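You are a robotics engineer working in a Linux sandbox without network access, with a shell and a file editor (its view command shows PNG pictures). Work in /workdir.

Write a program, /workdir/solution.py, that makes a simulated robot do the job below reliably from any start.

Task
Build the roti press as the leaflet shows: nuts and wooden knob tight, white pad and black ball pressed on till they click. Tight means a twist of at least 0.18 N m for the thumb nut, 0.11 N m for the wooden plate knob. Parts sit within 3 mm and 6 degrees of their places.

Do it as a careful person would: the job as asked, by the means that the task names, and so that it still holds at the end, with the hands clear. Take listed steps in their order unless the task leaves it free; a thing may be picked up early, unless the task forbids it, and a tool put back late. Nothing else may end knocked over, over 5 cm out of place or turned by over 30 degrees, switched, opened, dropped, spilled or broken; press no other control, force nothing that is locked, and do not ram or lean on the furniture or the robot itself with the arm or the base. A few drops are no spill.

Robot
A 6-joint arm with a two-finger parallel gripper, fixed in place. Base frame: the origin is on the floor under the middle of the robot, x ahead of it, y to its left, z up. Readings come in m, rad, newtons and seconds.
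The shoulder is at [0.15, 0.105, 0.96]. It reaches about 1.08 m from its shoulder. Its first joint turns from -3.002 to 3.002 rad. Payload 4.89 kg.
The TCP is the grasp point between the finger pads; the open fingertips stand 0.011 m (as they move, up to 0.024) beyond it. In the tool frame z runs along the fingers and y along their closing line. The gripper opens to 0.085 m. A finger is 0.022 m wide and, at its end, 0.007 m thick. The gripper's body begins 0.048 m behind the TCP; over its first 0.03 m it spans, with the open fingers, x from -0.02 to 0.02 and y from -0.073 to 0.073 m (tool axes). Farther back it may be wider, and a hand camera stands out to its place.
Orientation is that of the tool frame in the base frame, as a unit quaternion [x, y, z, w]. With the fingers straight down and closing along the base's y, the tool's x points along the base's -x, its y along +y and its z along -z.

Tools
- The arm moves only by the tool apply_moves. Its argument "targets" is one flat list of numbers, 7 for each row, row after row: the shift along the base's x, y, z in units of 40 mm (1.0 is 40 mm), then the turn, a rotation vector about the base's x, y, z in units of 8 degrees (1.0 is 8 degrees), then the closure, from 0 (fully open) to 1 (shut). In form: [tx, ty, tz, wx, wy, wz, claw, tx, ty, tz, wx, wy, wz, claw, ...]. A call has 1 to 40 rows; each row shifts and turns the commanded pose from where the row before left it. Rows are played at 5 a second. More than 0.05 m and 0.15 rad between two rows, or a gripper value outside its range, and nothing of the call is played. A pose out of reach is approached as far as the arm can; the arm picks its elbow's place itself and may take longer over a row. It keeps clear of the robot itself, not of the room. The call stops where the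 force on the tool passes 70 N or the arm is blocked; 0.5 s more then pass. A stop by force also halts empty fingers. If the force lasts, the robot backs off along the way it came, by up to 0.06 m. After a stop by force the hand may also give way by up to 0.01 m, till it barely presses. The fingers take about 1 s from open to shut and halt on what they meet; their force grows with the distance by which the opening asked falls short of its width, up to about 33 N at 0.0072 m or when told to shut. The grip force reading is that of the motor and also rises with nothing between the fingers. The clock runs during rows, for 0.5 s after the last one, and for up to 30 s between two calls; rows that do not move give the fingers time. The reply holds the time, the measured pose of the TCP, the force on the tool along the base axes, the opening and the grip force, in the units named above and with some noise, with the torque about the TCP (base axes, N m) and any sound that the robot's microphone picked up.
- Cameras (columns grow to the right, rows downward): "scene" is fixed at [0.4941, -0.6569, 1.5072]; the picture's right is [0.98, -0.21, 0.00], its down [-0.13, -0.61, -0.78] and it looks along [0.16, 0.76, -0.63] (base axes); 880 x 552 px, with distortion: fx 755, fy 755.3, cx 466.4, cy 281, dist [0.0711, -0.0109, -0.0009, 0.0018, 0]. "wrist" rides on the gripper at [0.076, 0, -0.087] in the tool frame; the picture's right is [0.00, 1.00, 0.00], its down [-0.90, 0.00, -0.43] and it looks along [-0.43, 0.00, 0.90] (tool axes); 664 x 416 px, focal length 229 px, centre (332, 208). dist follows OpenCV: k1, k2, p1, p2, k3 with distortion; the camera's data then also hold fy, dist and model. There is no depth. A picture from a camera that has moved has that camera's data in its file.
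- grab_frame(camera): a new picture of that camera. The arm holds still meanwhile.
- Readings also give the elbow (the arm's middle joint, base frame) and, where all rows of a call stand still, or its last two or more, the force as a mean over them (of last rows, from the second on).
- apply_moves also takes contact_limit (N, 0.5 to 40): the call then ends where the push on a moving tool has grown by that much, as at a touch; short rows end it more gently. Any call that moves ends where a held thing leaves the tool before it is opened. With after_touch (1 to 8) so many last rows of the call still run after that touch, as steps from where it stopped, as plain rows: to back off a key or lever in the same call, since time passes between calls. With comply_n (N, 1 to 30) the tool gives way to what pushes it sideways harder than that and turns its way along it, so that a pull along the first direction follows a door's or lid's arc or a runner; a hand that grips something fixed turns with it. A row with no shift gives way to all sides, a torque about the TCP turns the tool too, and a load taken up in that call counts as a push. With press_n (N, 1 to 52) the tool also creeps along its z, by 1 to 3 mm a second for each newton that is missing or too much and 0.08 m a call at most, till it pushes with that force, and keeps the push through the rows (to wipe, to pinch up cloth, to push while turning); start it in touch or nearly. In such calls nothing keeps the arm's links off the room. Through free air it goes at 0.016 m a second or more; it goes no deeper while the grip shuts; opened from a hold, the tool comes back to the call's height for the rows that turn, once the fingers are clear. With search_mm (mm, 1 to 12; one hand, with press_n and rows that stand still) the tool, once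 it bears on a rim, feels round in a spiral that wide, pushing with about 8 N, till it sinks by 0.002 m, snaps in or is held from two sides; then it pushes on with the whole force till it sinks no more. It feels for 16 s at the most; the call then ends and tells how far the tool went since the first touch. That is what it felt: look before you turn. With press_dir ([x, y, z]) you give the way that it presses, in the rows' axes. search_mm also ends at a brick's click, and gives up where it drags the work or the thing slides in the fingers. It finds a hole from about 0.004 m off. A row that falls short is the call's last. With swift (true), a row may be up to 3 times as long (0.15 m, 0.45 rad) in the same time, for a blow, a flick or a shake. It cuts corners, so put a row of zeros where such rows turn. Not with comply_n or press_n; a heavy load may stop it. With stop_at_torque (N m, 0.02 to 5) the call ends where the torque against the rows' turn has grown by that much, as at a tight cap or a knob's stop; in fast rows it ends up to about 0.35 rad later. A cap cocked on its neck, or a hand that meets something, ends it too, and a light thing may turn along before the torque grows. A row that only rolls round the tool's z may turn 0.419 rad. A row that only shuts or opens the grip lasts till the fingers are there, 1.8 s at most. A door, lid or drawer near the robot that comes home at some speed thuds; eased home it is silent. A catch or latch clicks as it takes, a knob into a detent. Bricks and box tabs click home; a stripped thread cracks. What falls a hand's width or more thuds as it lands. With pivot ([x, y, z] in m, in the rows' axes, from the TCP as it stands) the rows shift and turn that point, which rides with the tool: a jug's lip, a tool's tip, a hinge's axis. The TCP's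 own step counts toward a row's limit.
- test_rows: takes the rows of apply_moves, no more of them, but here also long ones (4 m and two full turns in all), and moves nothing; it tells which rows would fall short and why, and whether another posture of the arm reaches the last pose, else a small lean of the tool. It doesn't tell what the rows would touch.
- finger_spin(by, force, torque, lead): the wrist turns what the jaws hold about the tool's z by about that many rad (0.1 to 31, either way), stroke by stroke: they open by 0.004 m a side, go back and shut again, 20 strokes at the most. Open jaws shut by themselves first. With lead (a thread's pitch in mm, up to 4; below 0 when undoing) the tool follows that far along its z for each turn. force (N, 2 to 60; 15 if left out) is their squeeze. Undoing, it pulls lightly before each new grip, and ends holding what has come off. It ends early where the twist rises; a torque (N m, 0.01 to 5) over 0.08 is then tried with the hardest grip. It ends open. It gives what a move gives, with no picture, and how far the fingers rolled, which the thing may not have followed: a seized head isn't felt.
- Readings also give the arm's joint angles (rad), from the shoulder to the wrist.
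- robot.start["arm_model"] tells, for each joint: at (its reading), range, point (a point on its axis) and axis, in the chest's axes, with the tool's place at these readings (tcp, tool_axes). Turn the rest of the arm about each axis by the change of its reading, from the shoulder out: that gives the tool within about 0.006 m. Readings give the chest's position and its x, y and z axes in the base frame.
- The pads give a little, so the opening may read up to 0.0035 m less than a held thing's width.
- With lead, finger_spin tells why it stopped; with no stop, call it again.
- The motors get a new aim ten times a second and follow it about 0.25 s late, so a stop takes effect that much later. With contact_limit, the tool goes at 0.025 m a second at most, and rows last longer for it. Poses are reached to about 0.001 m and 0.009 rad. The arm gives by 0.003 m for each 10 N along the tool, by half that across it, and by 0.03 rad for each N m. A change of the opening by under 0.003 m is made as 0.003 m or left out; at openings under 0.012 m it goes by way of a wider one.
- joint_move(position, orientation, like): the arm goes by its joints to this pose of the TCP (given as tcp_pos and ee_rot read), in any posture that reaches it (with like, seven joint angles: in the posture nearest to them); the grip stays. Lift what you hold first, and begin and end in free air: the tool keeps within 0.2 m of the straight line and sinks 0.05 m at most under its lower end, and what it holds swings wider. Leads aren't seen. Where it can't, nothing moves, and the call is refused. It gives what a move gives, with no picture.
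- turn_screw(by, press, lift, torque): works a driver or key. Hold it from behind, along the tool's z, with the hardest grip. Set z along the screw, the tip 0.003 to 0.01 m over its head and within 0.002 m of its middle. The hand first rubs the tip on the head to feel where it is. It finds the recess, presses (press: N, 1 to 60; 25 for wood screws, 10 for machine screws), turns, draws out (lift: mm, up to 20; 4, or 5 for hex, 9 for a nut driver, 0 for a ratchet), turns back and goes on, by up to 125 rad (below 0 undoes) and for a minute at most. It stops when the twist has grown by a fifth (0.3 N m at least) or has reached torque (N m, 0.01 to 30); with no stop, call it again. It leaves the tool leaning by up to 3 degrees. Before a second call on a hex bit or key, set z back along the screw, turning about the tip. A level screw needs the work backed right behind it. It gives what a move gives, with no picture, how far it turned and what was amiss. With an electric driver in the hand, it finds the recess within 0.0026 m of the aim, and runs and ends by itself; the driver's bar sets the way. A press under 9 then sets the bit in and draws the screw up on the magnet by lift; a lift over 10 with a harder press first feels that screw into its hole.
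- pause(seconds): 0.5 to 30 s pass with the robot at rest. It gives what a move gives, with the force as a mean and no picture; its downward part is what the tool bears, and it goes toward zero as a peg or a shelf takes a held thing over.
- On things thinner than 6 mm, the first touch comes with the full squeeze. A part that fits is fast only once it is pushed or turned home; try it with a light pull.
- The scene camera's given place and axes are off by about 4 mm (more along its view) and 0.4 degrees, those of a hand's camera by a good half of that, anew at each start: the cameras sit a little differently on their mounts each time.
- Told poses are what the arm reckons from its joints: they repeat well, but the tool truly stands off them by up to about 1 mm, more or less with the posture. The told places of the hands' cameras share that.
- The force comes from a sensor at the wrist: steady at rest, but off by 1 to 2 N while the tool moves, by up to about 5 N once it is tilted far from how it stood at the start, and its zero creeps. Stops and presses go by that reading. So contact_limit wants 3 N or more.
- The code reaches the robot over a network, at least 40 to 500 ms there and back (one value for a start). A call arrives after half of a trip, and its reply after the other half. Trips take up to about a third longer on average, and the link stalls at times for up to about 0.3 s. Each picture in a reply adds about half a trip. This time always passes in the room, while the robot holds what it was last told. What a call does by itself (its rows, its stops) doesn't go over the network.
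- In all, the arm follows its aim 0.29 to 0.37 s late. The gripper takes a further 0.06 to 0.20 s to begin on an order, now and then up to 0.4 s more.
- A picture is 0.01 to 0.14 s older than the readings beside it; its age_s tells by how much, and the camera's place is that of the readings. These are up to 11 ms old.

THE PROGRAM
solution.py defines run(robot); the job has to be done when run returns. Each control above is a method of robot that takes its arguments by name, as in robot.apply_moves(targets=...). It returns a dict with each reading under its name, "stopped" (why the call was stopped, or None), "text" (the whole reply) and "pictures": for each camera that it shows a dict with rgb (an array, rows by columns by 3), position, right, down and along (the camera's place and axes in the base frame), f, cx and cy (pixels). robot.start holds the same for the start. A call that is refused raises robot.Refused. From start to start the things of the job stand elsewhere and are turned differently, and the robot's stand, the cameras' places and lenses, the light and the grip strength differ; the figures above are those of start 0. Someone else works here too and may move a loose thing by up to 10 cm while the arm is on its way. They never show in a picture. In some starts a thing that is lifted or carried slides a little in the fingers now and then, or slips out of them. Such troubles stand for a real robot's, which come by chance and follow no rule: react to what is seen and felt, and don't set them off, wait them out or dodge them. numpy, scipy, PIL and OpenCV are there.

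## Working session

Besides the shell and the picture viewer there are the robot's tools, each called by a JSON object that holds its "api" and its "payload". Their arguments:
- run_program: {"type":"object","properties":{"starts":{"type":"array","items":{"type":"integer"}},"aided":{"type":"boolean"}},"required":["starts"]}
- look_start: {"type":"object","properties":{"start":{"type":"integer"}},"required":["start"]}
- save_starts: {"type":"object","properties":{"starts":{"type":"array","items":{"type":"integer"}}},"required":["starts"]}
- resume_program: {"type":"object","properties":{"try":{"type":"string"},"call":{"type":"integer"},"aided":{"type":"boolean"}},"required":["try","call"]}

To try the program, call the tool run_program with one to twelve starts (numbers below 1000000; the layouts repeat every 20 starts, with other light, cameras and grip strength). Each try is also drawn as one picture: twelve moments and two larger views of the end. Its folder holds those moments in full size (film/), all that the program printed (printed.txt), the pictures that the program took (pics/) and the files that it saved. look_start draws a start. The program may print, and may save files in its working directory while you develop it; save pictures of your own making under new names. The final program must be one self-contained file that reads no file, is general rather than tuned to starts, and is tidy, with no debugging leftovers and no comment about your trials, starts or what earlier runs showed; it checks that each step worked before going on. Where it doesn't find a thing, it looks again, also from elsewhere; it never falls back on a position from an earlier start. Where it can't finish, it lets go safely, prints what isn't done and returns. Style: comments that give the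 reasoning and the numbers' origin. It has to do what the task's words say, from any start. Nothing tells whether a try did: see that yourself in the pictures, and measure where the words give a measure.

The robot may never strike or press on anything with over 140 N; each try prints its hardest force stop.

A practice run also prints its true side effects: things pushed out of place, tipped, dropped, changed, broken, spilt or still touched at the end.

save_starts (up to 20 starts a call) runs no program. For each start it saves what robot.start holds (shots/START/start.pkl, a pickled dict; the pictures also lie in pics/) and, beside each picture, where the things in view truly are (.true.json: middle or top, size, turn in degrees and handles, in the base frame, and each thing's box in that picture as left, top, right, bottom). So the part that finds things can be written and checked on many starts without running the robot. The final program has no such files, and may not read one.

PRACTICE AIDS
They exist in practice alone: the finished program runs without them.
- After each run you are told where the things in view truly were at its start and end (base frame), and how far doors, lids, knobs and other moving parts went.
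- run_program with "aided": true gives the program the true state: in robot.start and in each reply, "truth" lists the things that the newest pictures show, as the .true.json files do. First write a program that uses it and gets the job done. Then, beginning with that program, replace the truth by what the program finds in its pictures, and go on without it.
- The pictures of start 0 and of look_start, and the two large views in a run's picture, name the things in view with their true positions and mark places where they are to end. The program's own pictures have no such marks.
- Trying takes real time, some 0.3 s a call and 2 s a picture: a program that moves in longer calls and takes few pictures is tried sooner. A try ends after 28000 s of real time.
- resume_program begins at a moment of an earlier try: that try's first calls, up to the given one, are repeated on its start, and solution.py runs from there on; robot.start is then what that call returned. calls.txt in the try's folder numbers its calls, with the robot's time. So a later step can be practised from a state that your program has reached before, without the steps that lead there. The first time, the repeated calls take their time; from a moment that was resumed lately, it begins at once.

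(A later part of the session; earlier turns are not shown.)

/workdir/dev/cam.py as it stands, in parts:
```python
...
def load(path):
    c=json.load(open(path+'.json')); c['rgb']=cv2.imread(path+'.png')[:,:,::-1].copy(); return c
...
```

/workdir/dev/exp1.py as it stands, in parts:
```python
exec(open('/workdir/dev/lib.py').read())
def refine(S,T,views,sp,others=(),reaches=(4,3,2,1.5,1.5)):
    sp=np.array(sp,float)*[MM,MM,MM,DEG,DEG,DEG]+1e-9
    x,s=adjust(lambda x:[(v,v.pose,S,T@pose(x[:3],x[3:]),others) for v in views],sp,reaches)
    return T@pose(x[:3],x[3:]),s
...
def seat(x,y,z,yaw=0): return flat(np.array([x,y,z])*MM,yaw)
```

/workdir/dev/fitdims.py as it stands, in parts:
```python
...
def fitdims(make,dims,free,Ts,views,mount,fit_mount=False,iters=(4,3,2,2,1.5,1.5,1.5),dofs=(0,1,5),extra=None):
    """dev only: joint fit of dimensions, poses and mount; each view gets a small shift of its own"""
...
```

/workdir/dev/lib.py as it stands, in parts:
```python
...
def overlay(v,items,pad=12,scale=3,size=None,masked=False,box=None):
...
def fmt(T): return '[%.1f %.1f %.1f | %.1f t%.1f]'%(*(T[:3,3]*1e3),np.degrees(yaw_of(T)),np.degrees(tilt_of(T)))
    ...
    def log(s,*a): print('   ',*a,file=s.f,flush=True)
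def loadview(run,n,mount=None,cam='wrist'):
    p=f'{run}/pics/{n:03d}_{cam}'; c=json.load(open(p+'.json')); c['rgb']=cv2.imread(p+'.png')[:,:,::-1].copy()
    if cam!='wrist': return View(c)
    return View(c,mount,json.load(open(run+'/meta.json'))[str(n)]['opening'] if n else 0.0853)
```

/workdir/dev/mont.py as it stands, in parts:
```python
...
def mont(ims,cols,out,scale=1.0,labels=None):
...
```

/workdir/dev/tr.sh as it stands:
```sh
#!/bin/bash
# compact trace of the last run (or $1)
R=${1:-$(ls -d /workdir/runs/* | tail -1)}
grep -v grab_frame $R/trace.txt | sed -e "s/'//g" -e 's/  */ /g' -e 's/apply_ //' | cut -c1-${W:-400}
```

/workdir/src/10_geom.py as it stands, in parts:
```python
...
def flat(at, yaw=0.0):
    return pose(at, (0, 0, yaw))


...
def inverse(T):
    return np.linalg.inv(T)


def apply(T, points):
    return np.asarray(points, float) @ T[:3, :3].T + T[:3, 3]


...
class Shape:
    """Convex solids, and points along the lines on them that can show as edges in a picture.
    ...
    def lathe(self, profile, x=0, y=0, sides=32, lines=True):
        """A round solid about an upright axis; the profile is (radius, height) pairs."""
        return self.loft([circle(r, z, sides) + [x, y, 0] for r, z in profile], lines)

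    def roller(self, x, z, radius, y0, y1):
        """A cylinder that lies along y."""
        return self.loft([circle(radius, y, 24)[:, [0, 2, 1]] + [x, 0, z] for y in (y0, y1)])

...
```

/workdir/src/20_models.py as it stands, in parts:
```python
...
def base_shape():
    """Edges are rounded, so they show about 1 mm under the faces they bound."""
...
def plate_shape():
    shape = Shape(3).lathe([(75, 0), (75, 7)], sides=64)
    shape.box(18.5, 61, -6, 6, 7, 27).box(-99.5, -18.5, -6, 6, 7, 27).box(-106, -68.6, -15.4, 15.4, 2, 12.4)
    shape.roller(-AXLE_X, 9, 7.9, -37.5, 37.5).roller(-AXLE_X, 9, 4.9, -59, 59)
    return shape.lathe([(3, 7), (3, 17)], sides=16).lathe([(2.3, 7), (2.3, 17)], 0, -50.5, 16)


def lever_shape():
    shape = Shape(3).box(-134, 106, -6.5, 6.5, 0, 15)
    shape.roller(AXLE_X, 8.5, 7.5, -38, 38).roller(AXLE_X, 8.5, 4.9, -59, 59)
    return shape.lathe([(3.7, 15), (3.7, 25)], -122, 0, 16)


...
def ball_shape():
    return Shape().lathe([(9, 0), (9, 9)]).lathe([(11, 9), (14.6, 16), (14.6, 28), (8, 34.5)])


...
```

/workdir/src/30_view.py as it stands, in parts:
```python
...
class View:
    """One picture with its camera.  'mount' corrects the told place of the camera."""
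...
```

View /workdir/runs/007_start4/film.png

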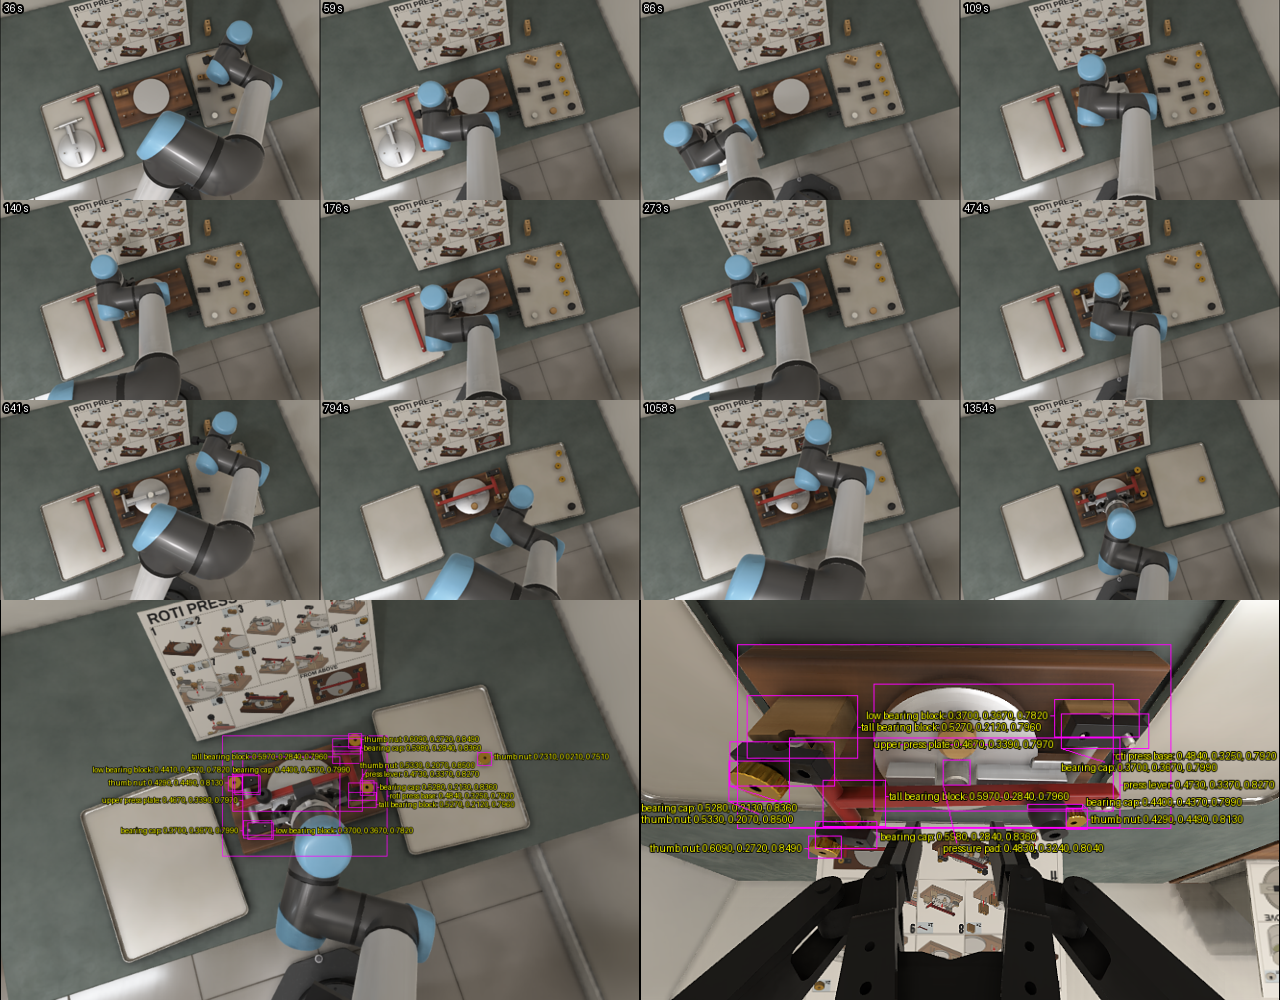

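```bash
cd /workdir; W=300 bash dev/tr.sh | grep -v '^#[0-9]* {d: 2:' | sed -n '/^#185/,$p' | cut -c1-260 | head -120; cat dev/mont.py
```

```text
#185 finger {by: 31.0, torque: 0.27, lead: 1.0} t940 [607.5 273.5 873.2] F [ 0.87 0.25 -0.55] M [-0.02 0.12 -0.01] w38.4/0 fingers rolled: 18.675 strokes: 7
 off seat [-3.16 -0.98 10.6 ] [ -1.29 -0.47 -169.69]
#186 finger {by: 31.0, torque: 0.27, lead: 1.0} t1004 [607.8 273.3 875. ] F [ 0.55 0.44 -0.33] M [-0.03 0.02 0.01] w38.4/0 fingers rolled: 15.708 strokes: 6
 off seat [-2.86 -1.18 12.4 ] [ -2.32 -0.56 -169.53]
#187 finger {by: 31.0, torque: 0.27, lead: 1.0} t1058 [604.6 278.1 880.9] F [ 0.38 1.34 -0.18] M [-0.07 0.11 0. ] w0.0/28 fingers rolled: 9.425 strokes: 4 stopped: the grip shut on nothing
 off seat [-6.06 3.62 18.3 ] [ 0.36 1.28 10.92]
#188 {d: 1:[0. 0. 0.]/[0. 0. 0.]/c1.00} t1059 [604.6 278.1 881. ] F [ 0.85 0.43 -0.59] M [-0.04 0.08 0.01] w0.0/29
#189 {d: 4:[0. 0. 0.]/[0. 0. 0.]/c1.00} t1060 [604.6 278.1 881. ] F [ 0.8 0.45 -0.61] M [-0.06 0.08 0. ] w0.0/29
#191 {stop_at_torque: 0.27, d: 25:[0. 0. 0.]/[ 0. 0. -20.]/c1.00} t1066 [604.7 277.9 881. ] F [ 0.8 0.3 -0.3] M [-0.02 0.08 -0.02] w0.0/29
 off seat [-6.02 3.77 18.09] [ 0.58 1.2 -8.89]
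#192 {d: 4:[0. 0. 0.]/[0. 0. 0.]/c1.00} t1068 [604.7 277.9 881. ] F [ 0.91 0.28 -0.39] M [-0.05 0.1 0. ] w0.0/29
#194 {d: 1:[0. 0. 0.]/[0. 0. 0.]/c0.58} t1070 [604.7 277.9 881. ] F [ 0.92 0.29 -0.38] M [ 0. 0.1 -0.01] w35.9/0
#195 {d: 5:[ 0. 0. 60.]/[0. 0. 0.]/c0.58} t1072 [604.6 278. 941.3] F [ 0.43 0.1 -0.29] M [-0.01 0.06 -0.02] w35.9/0
 placed [129.6 50.6 95.0 | 72.7 t0.2] 0.6901408450704225
#197 {d: 16:[ 227.5 -195.32 -132.22]/[-0.47 -1.42 8.84]/c0.55} t1076 [832. 83.1 808.8] F [0.86 0.24 0.15] M [-0.03 0.07 0.03] w38.9/0
 part [831.6 82.4 744.0 | 28.8 t0.0] 0.9285714285714286
#199 {d: 4:[ 0.27 -0.11 -10.92]/[-0.17 -0.28 0.41]/c0.55} t1078 [832.1 82.9 798.2] F [ 0.57 0.26 -0.1 ] M [-0.05 -0.01 0.03] w38.9/0
#200 {contact_limit: 8, d: 1:[ 0.17 0.09 -25.32]/[-0. 0.47 -0.06]/c0.55} t1079 [832.3 83.3 773.2] F [0.7 0. 0.3] M [0. 0.08 0. ] w38.9/0
#201 {d: 1:[0. 0. 0.]/[0. 0. 0.]/c1.00} t1081 [832.3 83.3 773.2] F [0.64 0.12 0.24] M [-0.02 0.05 0.01] w26.0/36
#202 {d: 3:[0. 0. 0.]/[0. 0. 0.]/c1.00} t1082 [832.3 83.3 773.2] F [0.61 0.08 0.29] M [-0.04 0.05 0. ] w26.0/36
 gripped [831.5 82.0 744.0 | 28.8 t0.0] 0.7708333333333334
 hold [ 0.13 0.05 29.16]
#204 {d: 4:[ 0. 0. 30.]/[0. 0. 0.]/c1.00} t1084 [832.7 83. 803. ] F [ 0.57 0.3 -0.79] M [-0.05 0.05 -0.02] w26.0/36
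#205 {d: 16:[-293.48 119.49 100.58]/[0.02 0.15 0.21]/c1.00} t1088 [538.9 202.2 903.7] F [ 0.92 0.23 -0.65] M [-0.02 0.1 0.02] w26.0/36
 hold [ 0.1 0.19 28.54] [-0.01 -0.31 0. ] 0.8541666666666666
 hold [-0.26 0.19 29.16]
 base [482.7 323.4 740.2 | -44.4 t0.0] 0.5338546498428969
#207 {d: 4:[ -0.68 -0.6 -27.15]/[-0.31 -0.4 -0.43]/c1.00} t1090 [537.8 201.6 876.1] F [ 1.04 0.25 -0.73] M [-0.01 0.1 0. ] w26.0/36
 off seat [ 0.68 0.2 12.65] [ 0.03 -0.38 -0.18]
#212 {contact_limit: 4, d: 1:[ -0.68 -0.2 -15.65]/[-0.03 0.38 0.18]/c1.00} t1096 [538.8 200.9 869.8] F [ 0.8 0.5 -0.3] M [-0.05 0.11 0. ] w26.0/36 stopped in row 1: the force on the tool changed by as much as was asked; the commanded pose now lies on the rows 
 off seat [ 0.58 -0.7 6.25] [-0.08 -0.4 -0.18]
#213 finger {by: 31.0, torque: 0.27, lead: 1.0} t1164 [538.2 200.6 871.7] F [ 0.65 0.27 -0.07] M [-0.01 0.07 0.01] w38.9/0 fingers rolled: 18.675 strokes: 7
 off seat [-0.02 -1. 8.15] [ -1.32 -0.43 -169.62]
#214 finger {by: 31.0, torque: 0.27, lead: 1.0} t1228 [537.2 200.1 875.3] F [ 1.23 0.16 -0.27] M [0.03 0.1 0. ] w39.3/0 fingers rolled: 15.708 strokes: 6
 off seat [-1.02 -1.5 11.75] [ -0.28 0.36 -169.63]
#215 finger {by: 31.0, torque: 0.27, lead: 1.0} t1281 [539.9 200.4 883.7] F [ 1.71 -0.89 8.74] M [-0.02 0.07 -0.02] w0.0/29 fingers rolled: 9.425 strokes: 4 stopped: the grip shut on nothing
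 off seat [ 1.68 -1.2 20.15] [ 0.51 0.12 10.48]
#216 {d: 1:[0. 0. 0.]/[0. 0. 0.]/c1.00} t1282 [539.9 200.6 883.7] F [ 0.63 -0.12 0.62] M [ 0. 0.07 -0.02] w0.0/29
#217 {d: 4:[0. 0. 0.]/[0. 0. 0.]/c1.00} t1284 [539.9 200.6 883.7] F [ 0.6 -0.1 0.53] M [-0.02 0.08 -0.03] w0.0/29
#219 {stop_at_torque: 0.27, d: 25:[0. 0. 0.]/[ 0. 0. -20.]/c1.00} t1290 [539.9 200.9 883.2] F [ 0.9 -0.2 -0.2] M [ 0.05 0.07 -0.03] w0.0/29
 off seat [ 1.37 -0.73 19.62] [ 0.55 -0.14 -9.54]
#220 {d: 4:[0. 0. 0.]/[0. 0. 0.]/c1.00} t1292 [539.8 200.9 882.9] F [ 1.05 -0.06 -0.19] M [ 0.05 0.08 -0.02] w0.0/29
#222 {d: 1:[0. 0. 0.]/[0. 0. 0.]/c0.58} t1293 [539.8 200.9 882.9] F [ 1.03 -0.06 -0.21] M [ 0.03 0.09 -0.03] w35.9/0
#223 {d: 5:[ 0. 0. 60.]/[0. 0. 0.]/c0.58} t1295 [539.6 201. 942.9] F [ 0.55 -0.12 -0.52] M [ 0.05 0.1 -0.01] w35.9/0
 placed [125.3 -50.5 93.9 | 72.6 t0.0] 0.17686974834706204
#225 {d: 14:[ 98.07 -261.45 -114.34]/[-0.36 0.06 -1.7 ]/c0.52} t1299 [637.5 -59.8 829.6] F [ 1.01 -0.06 0.2 ] M [-0.01 0.08 0. ] w40.7/0
 part [637.0 -60.9 744.0 | 16.9 t0.0] 0.7138514793755061
#227 {d: 4:[ 0.4 -0.43 -22.35]/[ 0.23 0.03 -0.34]/c0.52} t1301 [637.9 -60.6 807.1] F [ 0.85 -0.07 -0.02] M [0.01 0.08 0. ] w40.7/0
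#228 {contact_limit: 8, d: 1:[ -0. 0.37 -24.85]/[-0.21 -0.15 0.11]/c0.52} t1303 [637.8 -60. 782.6] F [ 1. -0.3 0.1] M [0.04 0.09 0.02] w40.7/0
#229 {d: 1:[0. 0. 0.]/[0. 0. 0.]/c1.00} t1304 [637.7 -59.9 782.7] F [ 0.79 -0.3 0.44] M [0.02 0.09 0. ] w31.5/36
#230 {d: 3:[0. 0. 0.]/[0. 0. 0.]/c1.00} t1306 [637.7 -59.9 782.7] F [ 0.82 -0.29 0.65] M [0.01 0.08 0.01] w31.5/36
 gripped [636.9 -60.5 744.0 | 16.8 t0.0] 0.7887311108199553
 hold [-0.08 0.15 38.64]
#232 {d: 4:[ 0. 0. 30.]/[0. 0. 0.]/c1.00} t1307 [638.2 -60.4 812. ] F [ 0.58 0. -0.79] M [ 0.01 0.07 -0.01] w31.5/36
#233 {d: 21:[-241.85 469.76 94.86]/[ 0.07 0.05 28.81]/c1.00} t1312 [395.7 410.7 906.8] F [ 1.06 0.13 -0.08] M [0.04 0.12 0. ] w31.5/36
 hold [-0.09 -0.05 39.03] [ 0.34 0.32 -0.01] 0.7629686032580153
 hold [-0. 0.11 38.64]
 base [482.6 323.4 740.2 | -44.6 t0.0] 0.5449281854441316
#235 {d: 4:[ 0.74 -0.57 -26.74]/[-0.17 0.03 -0.68]/c1.00} t1314 [396.7 409.3 880.4] F [ 1.05 -0.01 -0.04] M [0.05 0.08 0. ] w31.5/36
 off seat [ 0.26 -0.23 12.54] [-0.13 0.09 -0.34]
#240 {contact_limit: 4, d: 1:[ -0.26 0.23 -15.54]/[ 0.13 -0.09 0.34]/c1.00} t1320 [396.2 410.7 874.7] F [1. 0.1 1.4] M [-0.01 0.08 0. ] w31.5/36 stopped in row 1: the force on the tool changed by as much as was asked; the commanded pose now lies on the rows li
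 off seat [-0.24 0.57 7.64] [-0.13 0.09 -0.34]
#241 {press_n: 25, search_mm: 3, d: 10:[0. 0. 0.]/[0. 0. 0.]/c1.00} t1338 [397.4 413.5 874.5] F [ 0.48 -0.4 7.62] M [ 0.12 0.12 -0.02] w31.5/36 the tool went since the first touch: [0.0012, 0.0028, -0.0002]
 off seat [0.96 3.37 7.44] [ 0.24 0.12 -0.55]
#243 {contact_limit: 4, d: 4:[0. 0. 2.]/[0. 0. 0.]/c1.00} t1339 [398.1 412.6 874.4] F [0.31 0.12 0.69] M [ 0.04 0.04 -0.03] w31.5/36
 off seat [1.68 2.52 7.38] [ 0.24 0.12 -0.55]
#244 {d: 1:[0. 0. 0.]/[0. 0. 0.]/c0.53} t1340 [398. 412.4 873.3] F [ 0.56 -0.09 0.16] M [ 0. 0.02 -0.02] w39.7/0
#245 {d: 5:[ 0. 0. 60.]/[0. 0. 0.]/c0.53} t1342 [397.7 412.3 933.7] F [ 0.5 -0.13 -0.08] M [ 0.05 0.08 -0.03] w39.7/0
 placed [-122.1 -0.3 87.9 | 90.0 t0.1] 0.35949282117602627
#247 {d: 9:[ 83.07 -85.62 -3.56]/[ -0.13 -0.12 -45.28]/c0.53} t1345 [480.9 327. 930.4] F [ 0.75 -0.01 0.08] M [-0.03 0.08 0. ] w39.7/0
#249 {d: 9:[-0.32 -0.5 -0.2 ]/[ 0.39 0.04 46.07]/c0.53} t1348 [479.7 326.6 929.9] F [ 0.95 0.21 -0.05] M [-0.01 0.17 0. ] w39.7/0
#251 {d: 9:[1. 0.17 0.04]/[-0.17 -0.01 45.88]/c0.53} t1351 [481.2 326.5 930.2] F [ 0.69 0.31 -0.36] M [-0.04 0.07 -0.02] w39.7/0
#253 {d: 13:[-30.55 -35.41 -29.84]/[ 28.1 -11.85 -43.88]/c0.53} t1354 [450.5 291.6 900.3] F [ 1.38 -1.39 -0.06] M [0.23 0.14 0.17] w39.7/0
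import pickle,cv2,numpy as np,sys
def mont(ims,cols,out,scale=1.0,labels=None):
    ims=[cv2.resize(np.ascontiguousarray(i),None,fx=scale,fy=scale,interpolation=cv2.INTER_CUBIC if scale>1 else cv2.INTER_AREA) for i in ims]
    h=max(i.shape[0] for i in ims); w=max(i.shape[1] for i in ims)
    rows=(len(ims)+cols-1)//cols
    M=np.zeros((rows*h,cols*w,3),np.uint8)
    for k,i in enumerate(ims):
        y,x=k//cols*h,k%cols*w
        M[y:y+i.shape[0],x:x+i.shape[1]]=i[:,:,::-1]
        if labels: cv2.putText(M,str(labels[k]),(x+3,y+14),0,0.5,(0,255,255),1)
    cv2.imwrite(out,M)
```

```bash
cd /workdir; cat > dev/show.py <<'E'
import sys,cv2,numpy as np
sys.path.insert(0,'/workdir/dev')
from mont import mont
run=sys.argv[1]; ns=sys.argv[2].split(','); box=[int(a) for a in sys.argv[3].split(',')] if len(sys.argv)>3 else [0,0,664,416]
sc=float(sys.argv[4]) if len(sys.argv)>4 else 1; cols=int(sys.argv[5]) if len(sys.argv)>5 else 3
ims=[]
for n in ns:
    im=cv2.imread(f'{run}/pics/{int(n):03d}_wrist.png')[box[1]:box[3],box[0]:box[2],::-1]
    ims.append((255*(im/255)**0.65).astype(np.uint8))
mont(ims,cols,'/workdir/v/m.png',sc,ns)
E
python dev/show.py runs/007_start4 415,417,422,425,433,437,439,441,443 182,100,482,330 1.6 3; grep -n "grab" runs/007_start4/calls.txt | tail -14; tail -5 runs/007_start4/calls.txt
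```

```text
343:343 1082.3 s grab_frame
346:346 1088.1 s grab_frame
358:358 1284.1 s grab_frame
361:361 1291.6 s grab_frame
364:364 1295.2 s grab_frame
366:366 1299.2 s grab_frame
371:371 1305.5 s grab_frame
374:374 1312.3 s grab_frame
382:382 1337.7 s grab_frame
386:386 1342.4 s grab_frame
388:388 1345.2 s grab_frame
390:390 1348.0 s grab_frame
392:392 1350.8 s grab_frame
394:394 1354.3 s grab_frame
390 1348.0 s grab_frame
391 1350.7 s apply_moves
392 1350.8 s grab_frame
393 1354.2 s apply_moves
394 1354.3 s grab_frame
```

View /workdir/v/m.png

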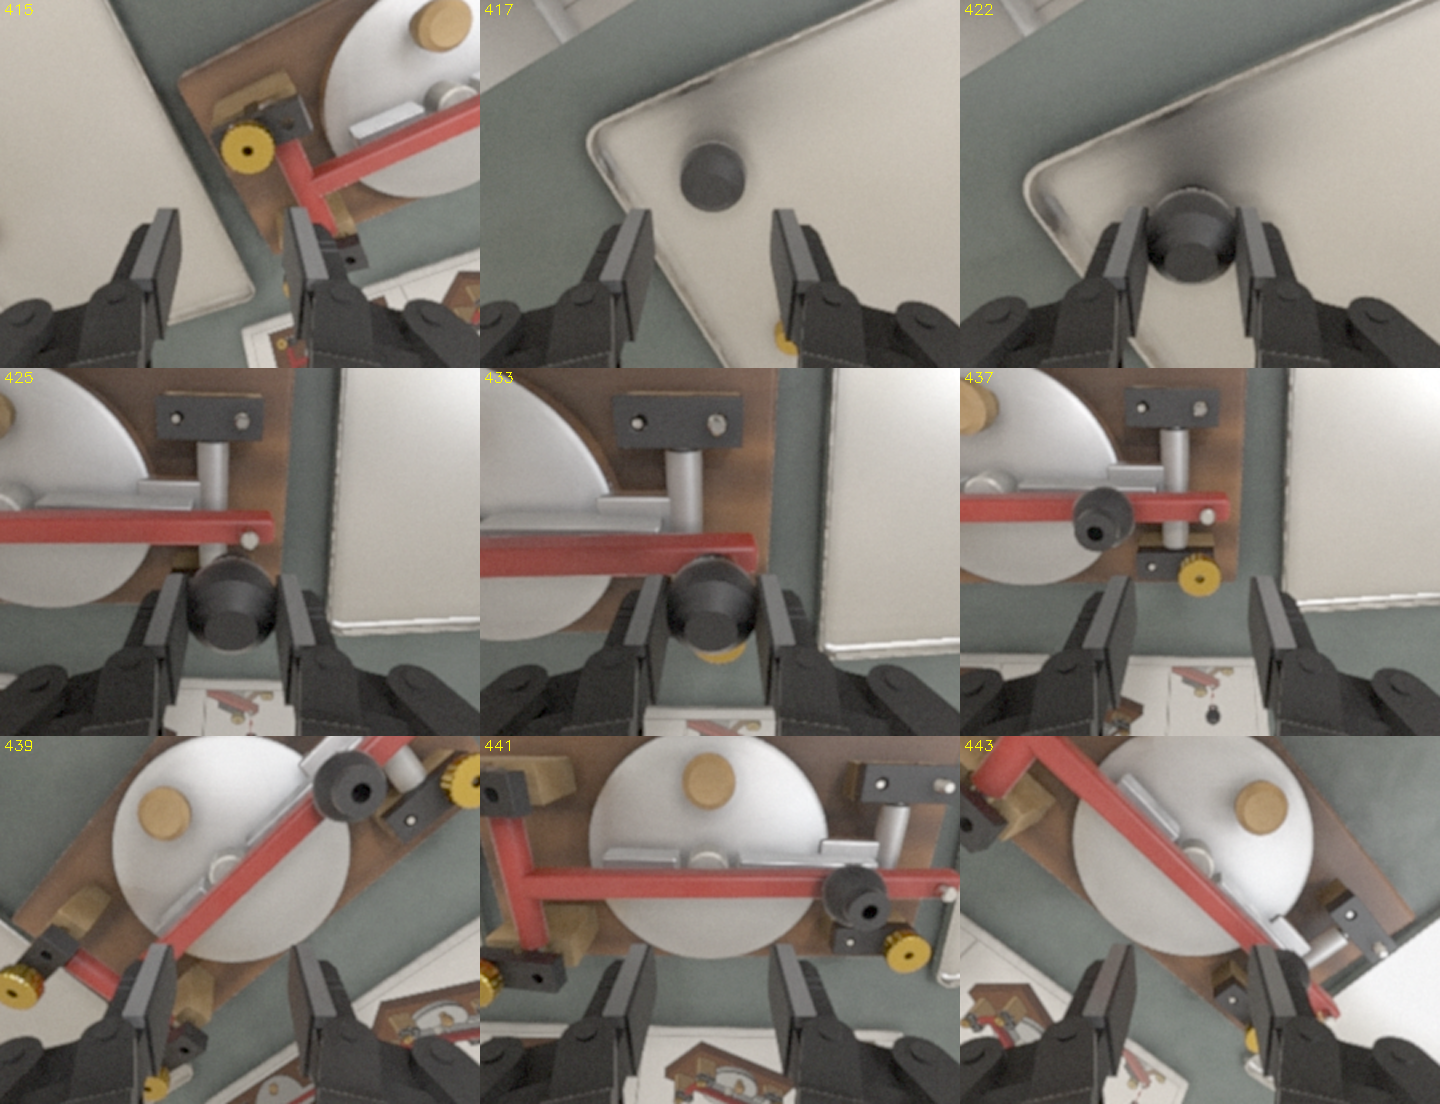

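```bash
cd /workdir; python dev/show.py runs/007_start4 205,207,216,220,230,234 232,130,432,310 2.4 3
```

```text
(no output)
```

View /workdir/v/m.png

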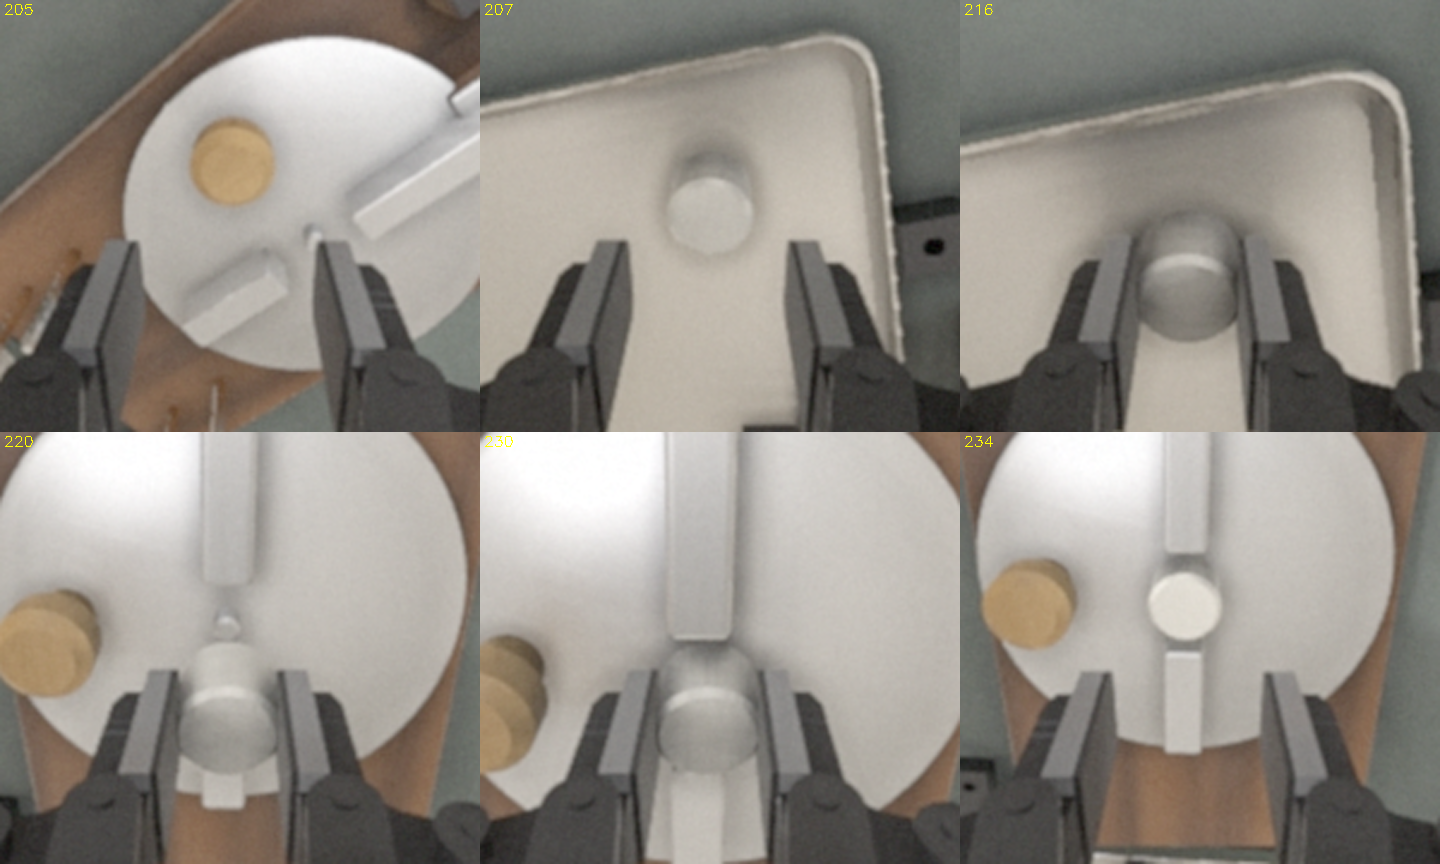

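```bash
cd /workdir; python - <<'E'
import re
s=open('dev/lib.py').read()
s=s[:s.index('def loadview')]+'''def views_of(run,mount=None):
    """{spy number: View} for the wrist pictures of a run"""
    meta=json.load(open(run+'/meta.json')); out={}
    files=sorted(f for f in glob.glob(run+'/pics/*_*.png') if not os.path.basename(f).startswith('000'))
    files.sort(key=lambda f:int(os.path.basename(f).split('_')[0]))
    class D(dict):
        def __getitem__(s,n):
            f=dict.__getitem__(s,n); c=json.load(open(f[:-4]+'.json')); c['rgb']=cv2.imread(f)[:,:,::-1].copy()
            return View(c,mount,meta[str(n)]['opening']) if 'wrist' in f else View(c)
    return D(zip(sorted(map(int,meta)),files[-len(meta):]))
'''
open('dev/lib.py','w').write(s)
E
cat > /tmp/a.py <<'E'
exec(open('/workdir/dev/exp1.py').read())
V=views_of('runs/007_start4',np.load('dev/mount4.npy')); print({k:os.path.basename(dict.__getitem__(V,k))[:3] for k in V})
B=flat([0.4826,0.3234,0.740],-44.6*DEG)
vs=[V[k] for k in (246,248,250,252,254)]
B,q=refine(base_shape(),B,vs,(2,2,1,0,0,1)); print('base',fmt(B),q)
L,q=refine(lever_shape(),B@seat(0,0,73),vs,(2,2,2,1,1,1)); print('lever',fmt(inverse(B)@L),q, 'peg',apply(inverse(B)@L,[-.122,0,.015])*1e3)
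peg=Shape(1).lathe([(3.7,15),(3.7,25)],-122,0,16)
for k in (234,246):
    P,q=refine(peg,L,[V[k]],(2,2,0,0,0,0)); print(k,(inverse(L)@P)[:3,3]*1e3,q)
P,q=refine(peg,L,[V[k] for k in (234,246,250)],(2,2,3,0,0,0)); print((inverse(L)@P)[:3,3]*1e3,q)
Pl,q=refine(plate_shape(),B@seat(0,0,45),vs,(2,2,2,1,1,1)); print('plate',fmt(inverse(B)@Pl),q)
ims=[overlay(V[k],[(peg,L)],pad=25,size=(400,400)) for k in (234,246,250)]
ims+=[overlay(V[k],[(ball_shape(),flat([0.637,-0.0609,0.744]))],pad=15,size=(400,400)) for k in (226,231)]
ims+=[overlay(V[242],[(lever_shape(),L)],box=(270,160,400,290),size=(400,400))]
mont(ims,3,'v/m.png')
E
python /tmp/a.py
```

```text
{3: '177', 9: '184', 12: '187', 21: '199', 24: '202', 27: '205', 29: '207', 38: '216', 41: '220', 51: '230', 55: '234', 57: '236', 66: '246', 69: '249', 77: '257', 79: '259', 88: '269', 91: '272', 100: '281', 102: '283', 107: '288', 110: '292', 119: '301', 121: '303', 126: '308', 129: '311', 140: '323', 142: '325', 151: '335', 154: '338', 165: '350', 167: '352', 176: '361', 179: '364', 190: '378', 193: '381', 196: '384', 198: '386', 203: '391', 206: '394', 218: '408', 221: '411', 224: '415', 226: '417', 231: '422', 234: '425', 242: '433', 246: '437', 248: '439', 250: '441', 252: '443', 254: '445'}
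base [482.8 323.5 740.1 | -44.6 t0.0] 0.44164564683629304
lever [-0.6 0.6 71.6 | -1.0 t1.0] 0.3898654844235739 peg [-122.59    2.97   86.17]
234 [-0.56  2.03  0.  ] 0.6154741883774595
246 [-0.63 -1.24 -0.  ] 0.4977615915372002
[-0.54 -0.67 -0.45] 0.4813379469860224
plate [-0.3 -1.4 44.2 | -0.9 t0.4] 0.5174402778307448
```

View /workdir/v/m.png

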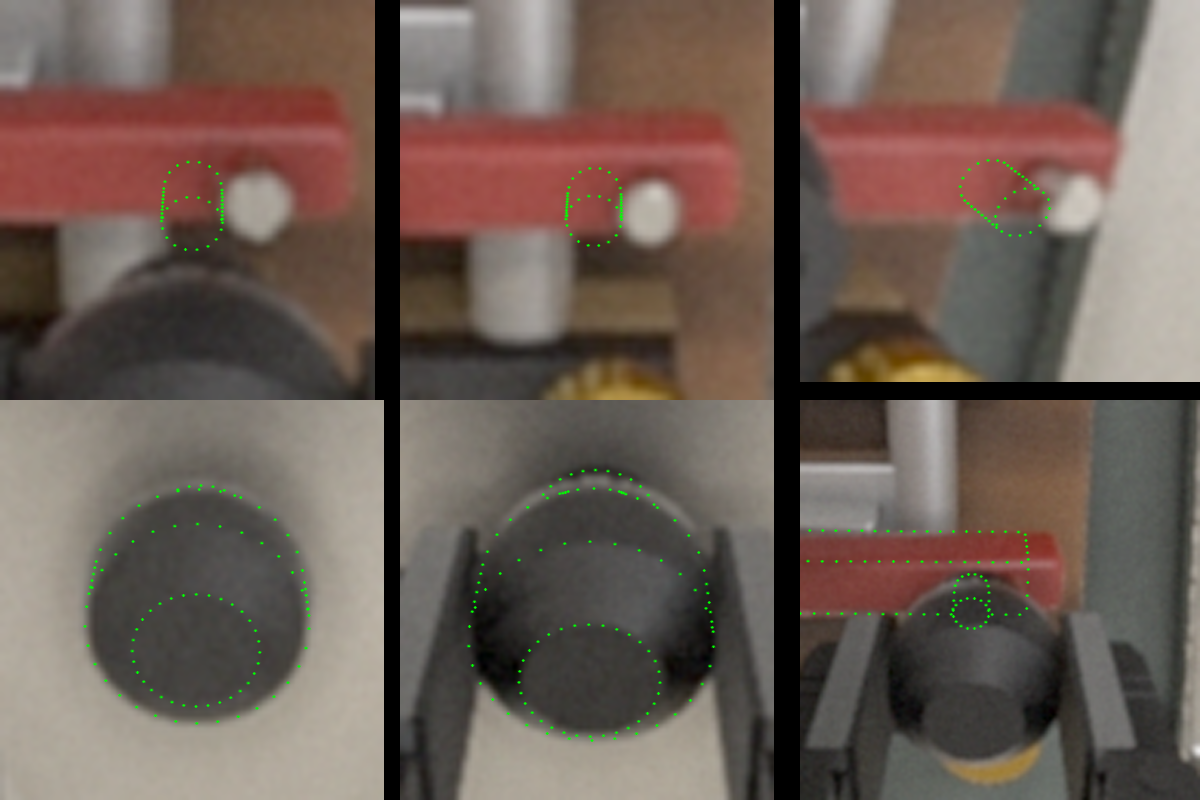

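```bash
cd /workdir; cat dev/fitdims.py; cat shots/4/pics/*scene*.true.json 2>/dev/null | python -c "
import json,sys
for t in json.load(sys.stdin): print(t)" | cut -c1-260 | head -20; ls shots/4 shots/4/pics
```

```text
import sys,os; sys.path.insert(0,'/workdir/dev')
for f in ('00_head','10_geom'): exec(open(f'/workdir/src/{f}.py').read())
CAMERA_ON_TOOL=pose((0.076,0,-0.087),(Rotation.from_euler("y",-25.57,degrees=True)*Rotation.from_euler('z',90,degrees=True)).as_rotvec())
def tip(w): return 11+np.sqrt(57.5**2-(w/2-5.5)**2)-44
def hand_shape(w):
    w=w*1000; t=tip(w); S=Shape(50)
    for s in (1,-1):
        r=lambda x,y0,y1,z:[(-x,s*y0,z),(x,s*y0,z),(x,s*y1,z),(-x,s*y1,z)]
        S.loft([r(11,w/2,w/2+7.5,t),r(11,w/2,w/2+19,t-38)])
        S.loft([r(20,w/2-1,w/2+40,t-38),r(20,0,75,-70)])
    return S
exec(open('/workdir/src/30_view.py').read())
from mont import *
np.set_printoptions(precision=3,suppress=True,linewidth=200)
def overlay(v,items,pad=12,scale=3,size=None):
    P=np.vstack([v.edges(S,T,masked=False)[1] for S,T in items])
    lo=np.maximum(P.min(0)-pad,0).astype(int); hi=np.minimum(P.max(0)+pad,v.rgb.shape[1::-1]).astype(int)
    im=v.rgb[lo[1]:hi[1],lo[0]:hi[0]]; im=(255*(im/255)**0.7).astype(np.uint8)
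    if size: scale=min(size[0]/im.shape[1],size[1]/im.shape[0])
    im=cv2.resize(im,None,fx=scale,fy=scale,interpolation=cv2.INTER_CUBIC)
    for p in P: cv2.circle(im,tuple(np.rint(((p-lo+.5)*scale-.5)*4).astype(int)),3,(0,255,0),-1,cv2.LINE_AA,2)
    return im
def fitdims(make,dims,free,Ts,views,mount,fit_mount=False,iters=(4,3,2,2,1.5,1.5,1.5),dofs=(0,1,5),extra=None):
    """dev only: joint fit of dimensions, poses and mount; each view gets a small shift of its own"""
    dims=dict(dims); Ts=[T.copy() for T in Ts]; mount=mount.copy(); nv=len(views); sh=np.zeros((nv,3))
    for reach in iters:
        S=make(dims); Sd=[make({**dims,k:dims[k]+1e-3}) for k in free]
        rowsJ=[];rowsr=[];rowsw=[]; n=len(free)+6*len(Ts)+6+3*nv
        for iv,v in enumerate(views):
            v.pose=shifted(v.told@mount,sh[iv]); v.eye=v.pose[:3,3]
            for it,T in enumerate(Ts):
                own,pix,ac=v.edges(S,T)
                if len(own)<5: continue
                from scipy.spatial import cKDTree
                idx=cKDTree(S.edge_rows[:,:3]).query(own)[1]
                off,w=v.match(pix,ac,reach); J=np.zeros((len(own),n))
                d=lambda P,cam=None: np.sum((v.project(P,cam)-pix)*ac,1)
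                for k,s in enumerate(Sd):
                    if len(s.edge_rows)==len(S.edge_rows): J[:,k]=d(apply(T,s.edge_rows[idx,:3]))/1e-3
                for k in range(6):
                    e=np.zeros(6); e[k]=1e-6; D=pose(e[:3],e[3:]); u=1e3 if k<3 else DEG*1e6
                    if k in dofs: J[:,len(free)+6*it+k]=d(apply(T@D,own))*u
                    if fit_mount: J[:,len(free)+6*len(Ts)+k]=d(apply(T,own),v.pose@D)*u
                    if k<3: J[:,n-3*nv+3*iv+k]=d(apply(T,own),D@v.pose)*u
                rowsJ.append(J);rowsr.append(off);rowsw.append(w)
        J=np.vstack(rowsJ);r=np.hstack(rowsr);w=np.hstack(rowsw); x=np.zeros(n)
        pr=np.r_[np.full(n-3*nv,0.2),np.full(3*nv,200.)]; x0=np.r_[np.zeros(n-3*nv),sh.ravel()*1e3]
        for _ in range(5):
            t=w/(1+((r-J@x)/(0.3*reach))**2); x=np.linalg.solve(J.T@(J*t[:,None])+np.diag(pr),J.T@(t*r)-pr*x0)
        for k,key in enumerate(free): dims[key]+=x[k]
        f=lambda y:pose(y[:3]*MM,y[3:6]*DEG)
        for it in range(len(Ts)): Ts[it]=Ts[it]@f(x[len(free)+6*it:])
        mount=mount@f(x[len(free)+6*len(Ts):]); sh+=x[n-3*nv:].reshape(-1,3)*MM
    print('rms',np.sqrt(np.sum(t*(r-J@x)**2)/t.sum()).round(3),'shift',(sh.std(0)*1e3),{k:round(float(dims[k]),2) for k in free})
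    for T in Ts: print('  ',T[:3,3]*1e3,round(np.degrees(yaw_of(T)),2),round(np.degrees(tilt_of(T)),2))
    return dims,Ts,mount
time_s
things
shots/4:
pics
start.pkl

shots/4/pics:
000_scene.json
000_scene.png
000_scene.true.json
000_wrist.json
000_wrist.png
000_wrist.true.json
```

```bash
cd /workdir; python -c "
import json
for t in json.load(open('shots/4/pics/000_scene.true.json'))['things']: print(t)" | cut -c1-240 | head -20
cat > /tmp/a.py <<'E'
exec(open('/workdir/dev/exp1.py').read())
src=open('dev/fitdims.py').read(); exec(src[src.index('def fitdims'):])
M=np.load('dev/mount4.npy')
V=views_of('runs/007_start4',M)
B=flat([0.4828,0.3235,0.740],-44.6*DEG)
def mk(d):
    s=Shape(3).box(d['x0'],102,-d['w'],d['w'],0,d['h']); s.roller(110,d['za'],d['r'],-d['l'],d['l']); s.roller(110,d['za'],4.9,-59,59)
    return s.lathe([(d['pr'],d['h']),(d['pr'],d['h']+d['ph'])],d['px'],0,16)
d=dict(x0=-141,w=6.5,h=15,za=8.5,r=7.5,l=38,pr=3.7,ph=8,px=-130)
vs=[V[k] for k in (246,248,250,252,254,224)]
d1,Ts,_=fitdims(mk,d,['x0','w','h','r','l','pr','ph','px','za'],[B@seat(0,0,72)],vs,M,dofs=(1,2,4,5))
print(fmt(inverse(B)@Ts[0]))
ims=[overlay(v,[(mk(d1),Ts[0])],size=(700,330)) for v in vs[:4]]
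vs=[V[k] for k in (102,107)]
d2,T2,_=fitdims(mk,d1,['x0','px'],[flat([.2834,.4898,0.744],49.5*DEG)],vs,M,dofs=(0,1,5))
ims+=[overlay(v,[(mk(d2),T2[0])],size=(700,330)) for v in vs]
mont(ims,2,'v/m.png')
E
python /tmp/a.py
```

```text
{'name': 'roti press base', 'centre': [0.482, 0.326, 0.792], 'size': [0.31, 0.17, 0.104], 'yaw': -44.0, 'tilt': 0, 'foot_top_z': [0.74, 0.844], 'box': [303, 187, 531, 353]}
{'name': 'upper press plate', 'centre': [0.17, 0.511, 0.757], 'size': [0.193, 0.15, 0.027], 'yaw': -131.0, 'tilt': 0, 'foot_top_z': [0.744, 0.771], 'box': [146, 323, 263, 463]}
{'name': 'press lever', 'centre': [0.278, 0.484, 0.757], 'size': [0.253, 0.12, 0.026], 'yaw': 49.0, 'tilt': 0, 'foot_top_z': [0.744, 0.77], 'box': [196, 251, 292, 420]}
{'name': 'low bearing block', 'centre': [0.675, 0.18, 0.754], 'size': [0.052, 0.02, 0.021], 'yaw': -52.0, 'tilt': 0, 'foot_top_z': [0.744, 0.765], 'box': [540, 193, 576, 215]}
{'name': 'bearing cap', 'centre': [0.505, 0.138, 0.746], 'size': [0.052, 0.02, 0.013], 'yaw': 132.0, 'tilt': 0, 'foot_top_z': [0.74, 0.753], 'box': [515, 302, 552, 324]}
{'name': 'low bearing block', 'centre': [0.726, 0.121, 0.754], 'size': [0.052, 0.02, 0.021], 'yaw': -50.0, 'tilt': 0, 'foot_top_z': [0.744, 0.765], 'box': [588, 182, 626, 205]}
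{'name': 'bearing cap', 'centre': [0.633, 0.039, 0.75], 'size': [0.052, 0.02, 0.013], 'yaw': -48.0, 'tilt': 0, 'foot_top_z': [0.744, 0.757], 'box': [610, 258, 648, 280]}
{'name': 'tall bearing block', 'centre': [0.872, 0.256, 0.764], 'size': [0.052, 0.02, 0.049], 'yaw': 35.0, 'tilt': 0, 'foot_top_z': [0.74, 0.789], 'box': [560, 54, 581, 100]}
{'name': 'bearing cap', 'centre': [0.615, 0.145, 0.75], 'size': [0.052, 0.02, 0.013], 'yaw': -60.0, 'tilt': 0, 'foot_top_z': [0.744, 0.757], 'box': [544, 240, 579, 256]}
{'name': 'tall bearing block', 'centre': [0.743, 0.177, 0.768], 'size': [0.052, 0.02, 0.049], 'yaw': -81.0, 'tilt': 0, 'foot_top_z': [0.744, 0.793], 'box': [561, 148, 601, 181]}
{'name': 'bearing cap', 'centre': [0.679, 0.08, 0.75], 'size': [0.052, 0.02, 0.013], 'yaw': -52.0, 'tilt': 0, 'foot_top_z': [0.744, 0.757], 'box': [599, 221, 636, 241]}
{'name': 'thumb nut', 'centre': [0.684, -0.019, 0.751], 'size': [0.026, 0.026, 0.015], 'yaw': 131.0, 'tilt': 0, 'foot_top_z': [0.744, 0.759], 'box': [669, 247, 688, 266]}
{'name': 'thumb nut', 'centre': [0.731, 0.021, 0.751], 'size': [0.026, 0.026, 0.015], 'yaw': 131.0, 'tilt': 0, 'foot_top_z': [0.744, 0.759], 'box': [657, 210, 676, 228]}
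{'name': 'thumb nut', 'centre': [0.777, 0.062, 0.751], 'size': [0.026, 0.026, 0.015], 'yaw': 131.0, 'tilt': 0, 'foot_top_z': [0.744, 0.759], 'box': [645, 173, 664, 191]}
{'name': 'thumb nut', 'centre': [0.832, 0.083, 0.751], 'size': [0.026, 0.026, 0.015], 'yaw': -151.0, 'tilt': 0, 'foot_top_z': [0.744, 0.759], 'box': [648, 138, 667, 156]}
{'name': 'pressure pad', 'centre': [0.535, 0.057, 0.754], 'size': [0.024, 0.024, 0.021], 'yaw': 131.0, 'tilt': 0, 'foot_top_z': [0.744, 0.765], 'box': [581, 310, 600, 328]}
rms 0.484 shift [0.02 0.03 0.01] {'x0': -141.15, 'w': 7.3, 'h': 15.06, 'r': 7.84, 'l': 35.96, 'pr': 3.72, 'ph': 8.58, 'px': -130.22, 'za': 7.39}
   [483.66 324.36 811.79] -45.64 0.36
[0.0 1.2 71.8 | -1.0 t0.4]
rms 0.583 shift [0.02 0.02 0.01] {'x0': -141.15, 'px': -130.22}
   [284.39 490.47 744.  ] 49.62 0.0
```

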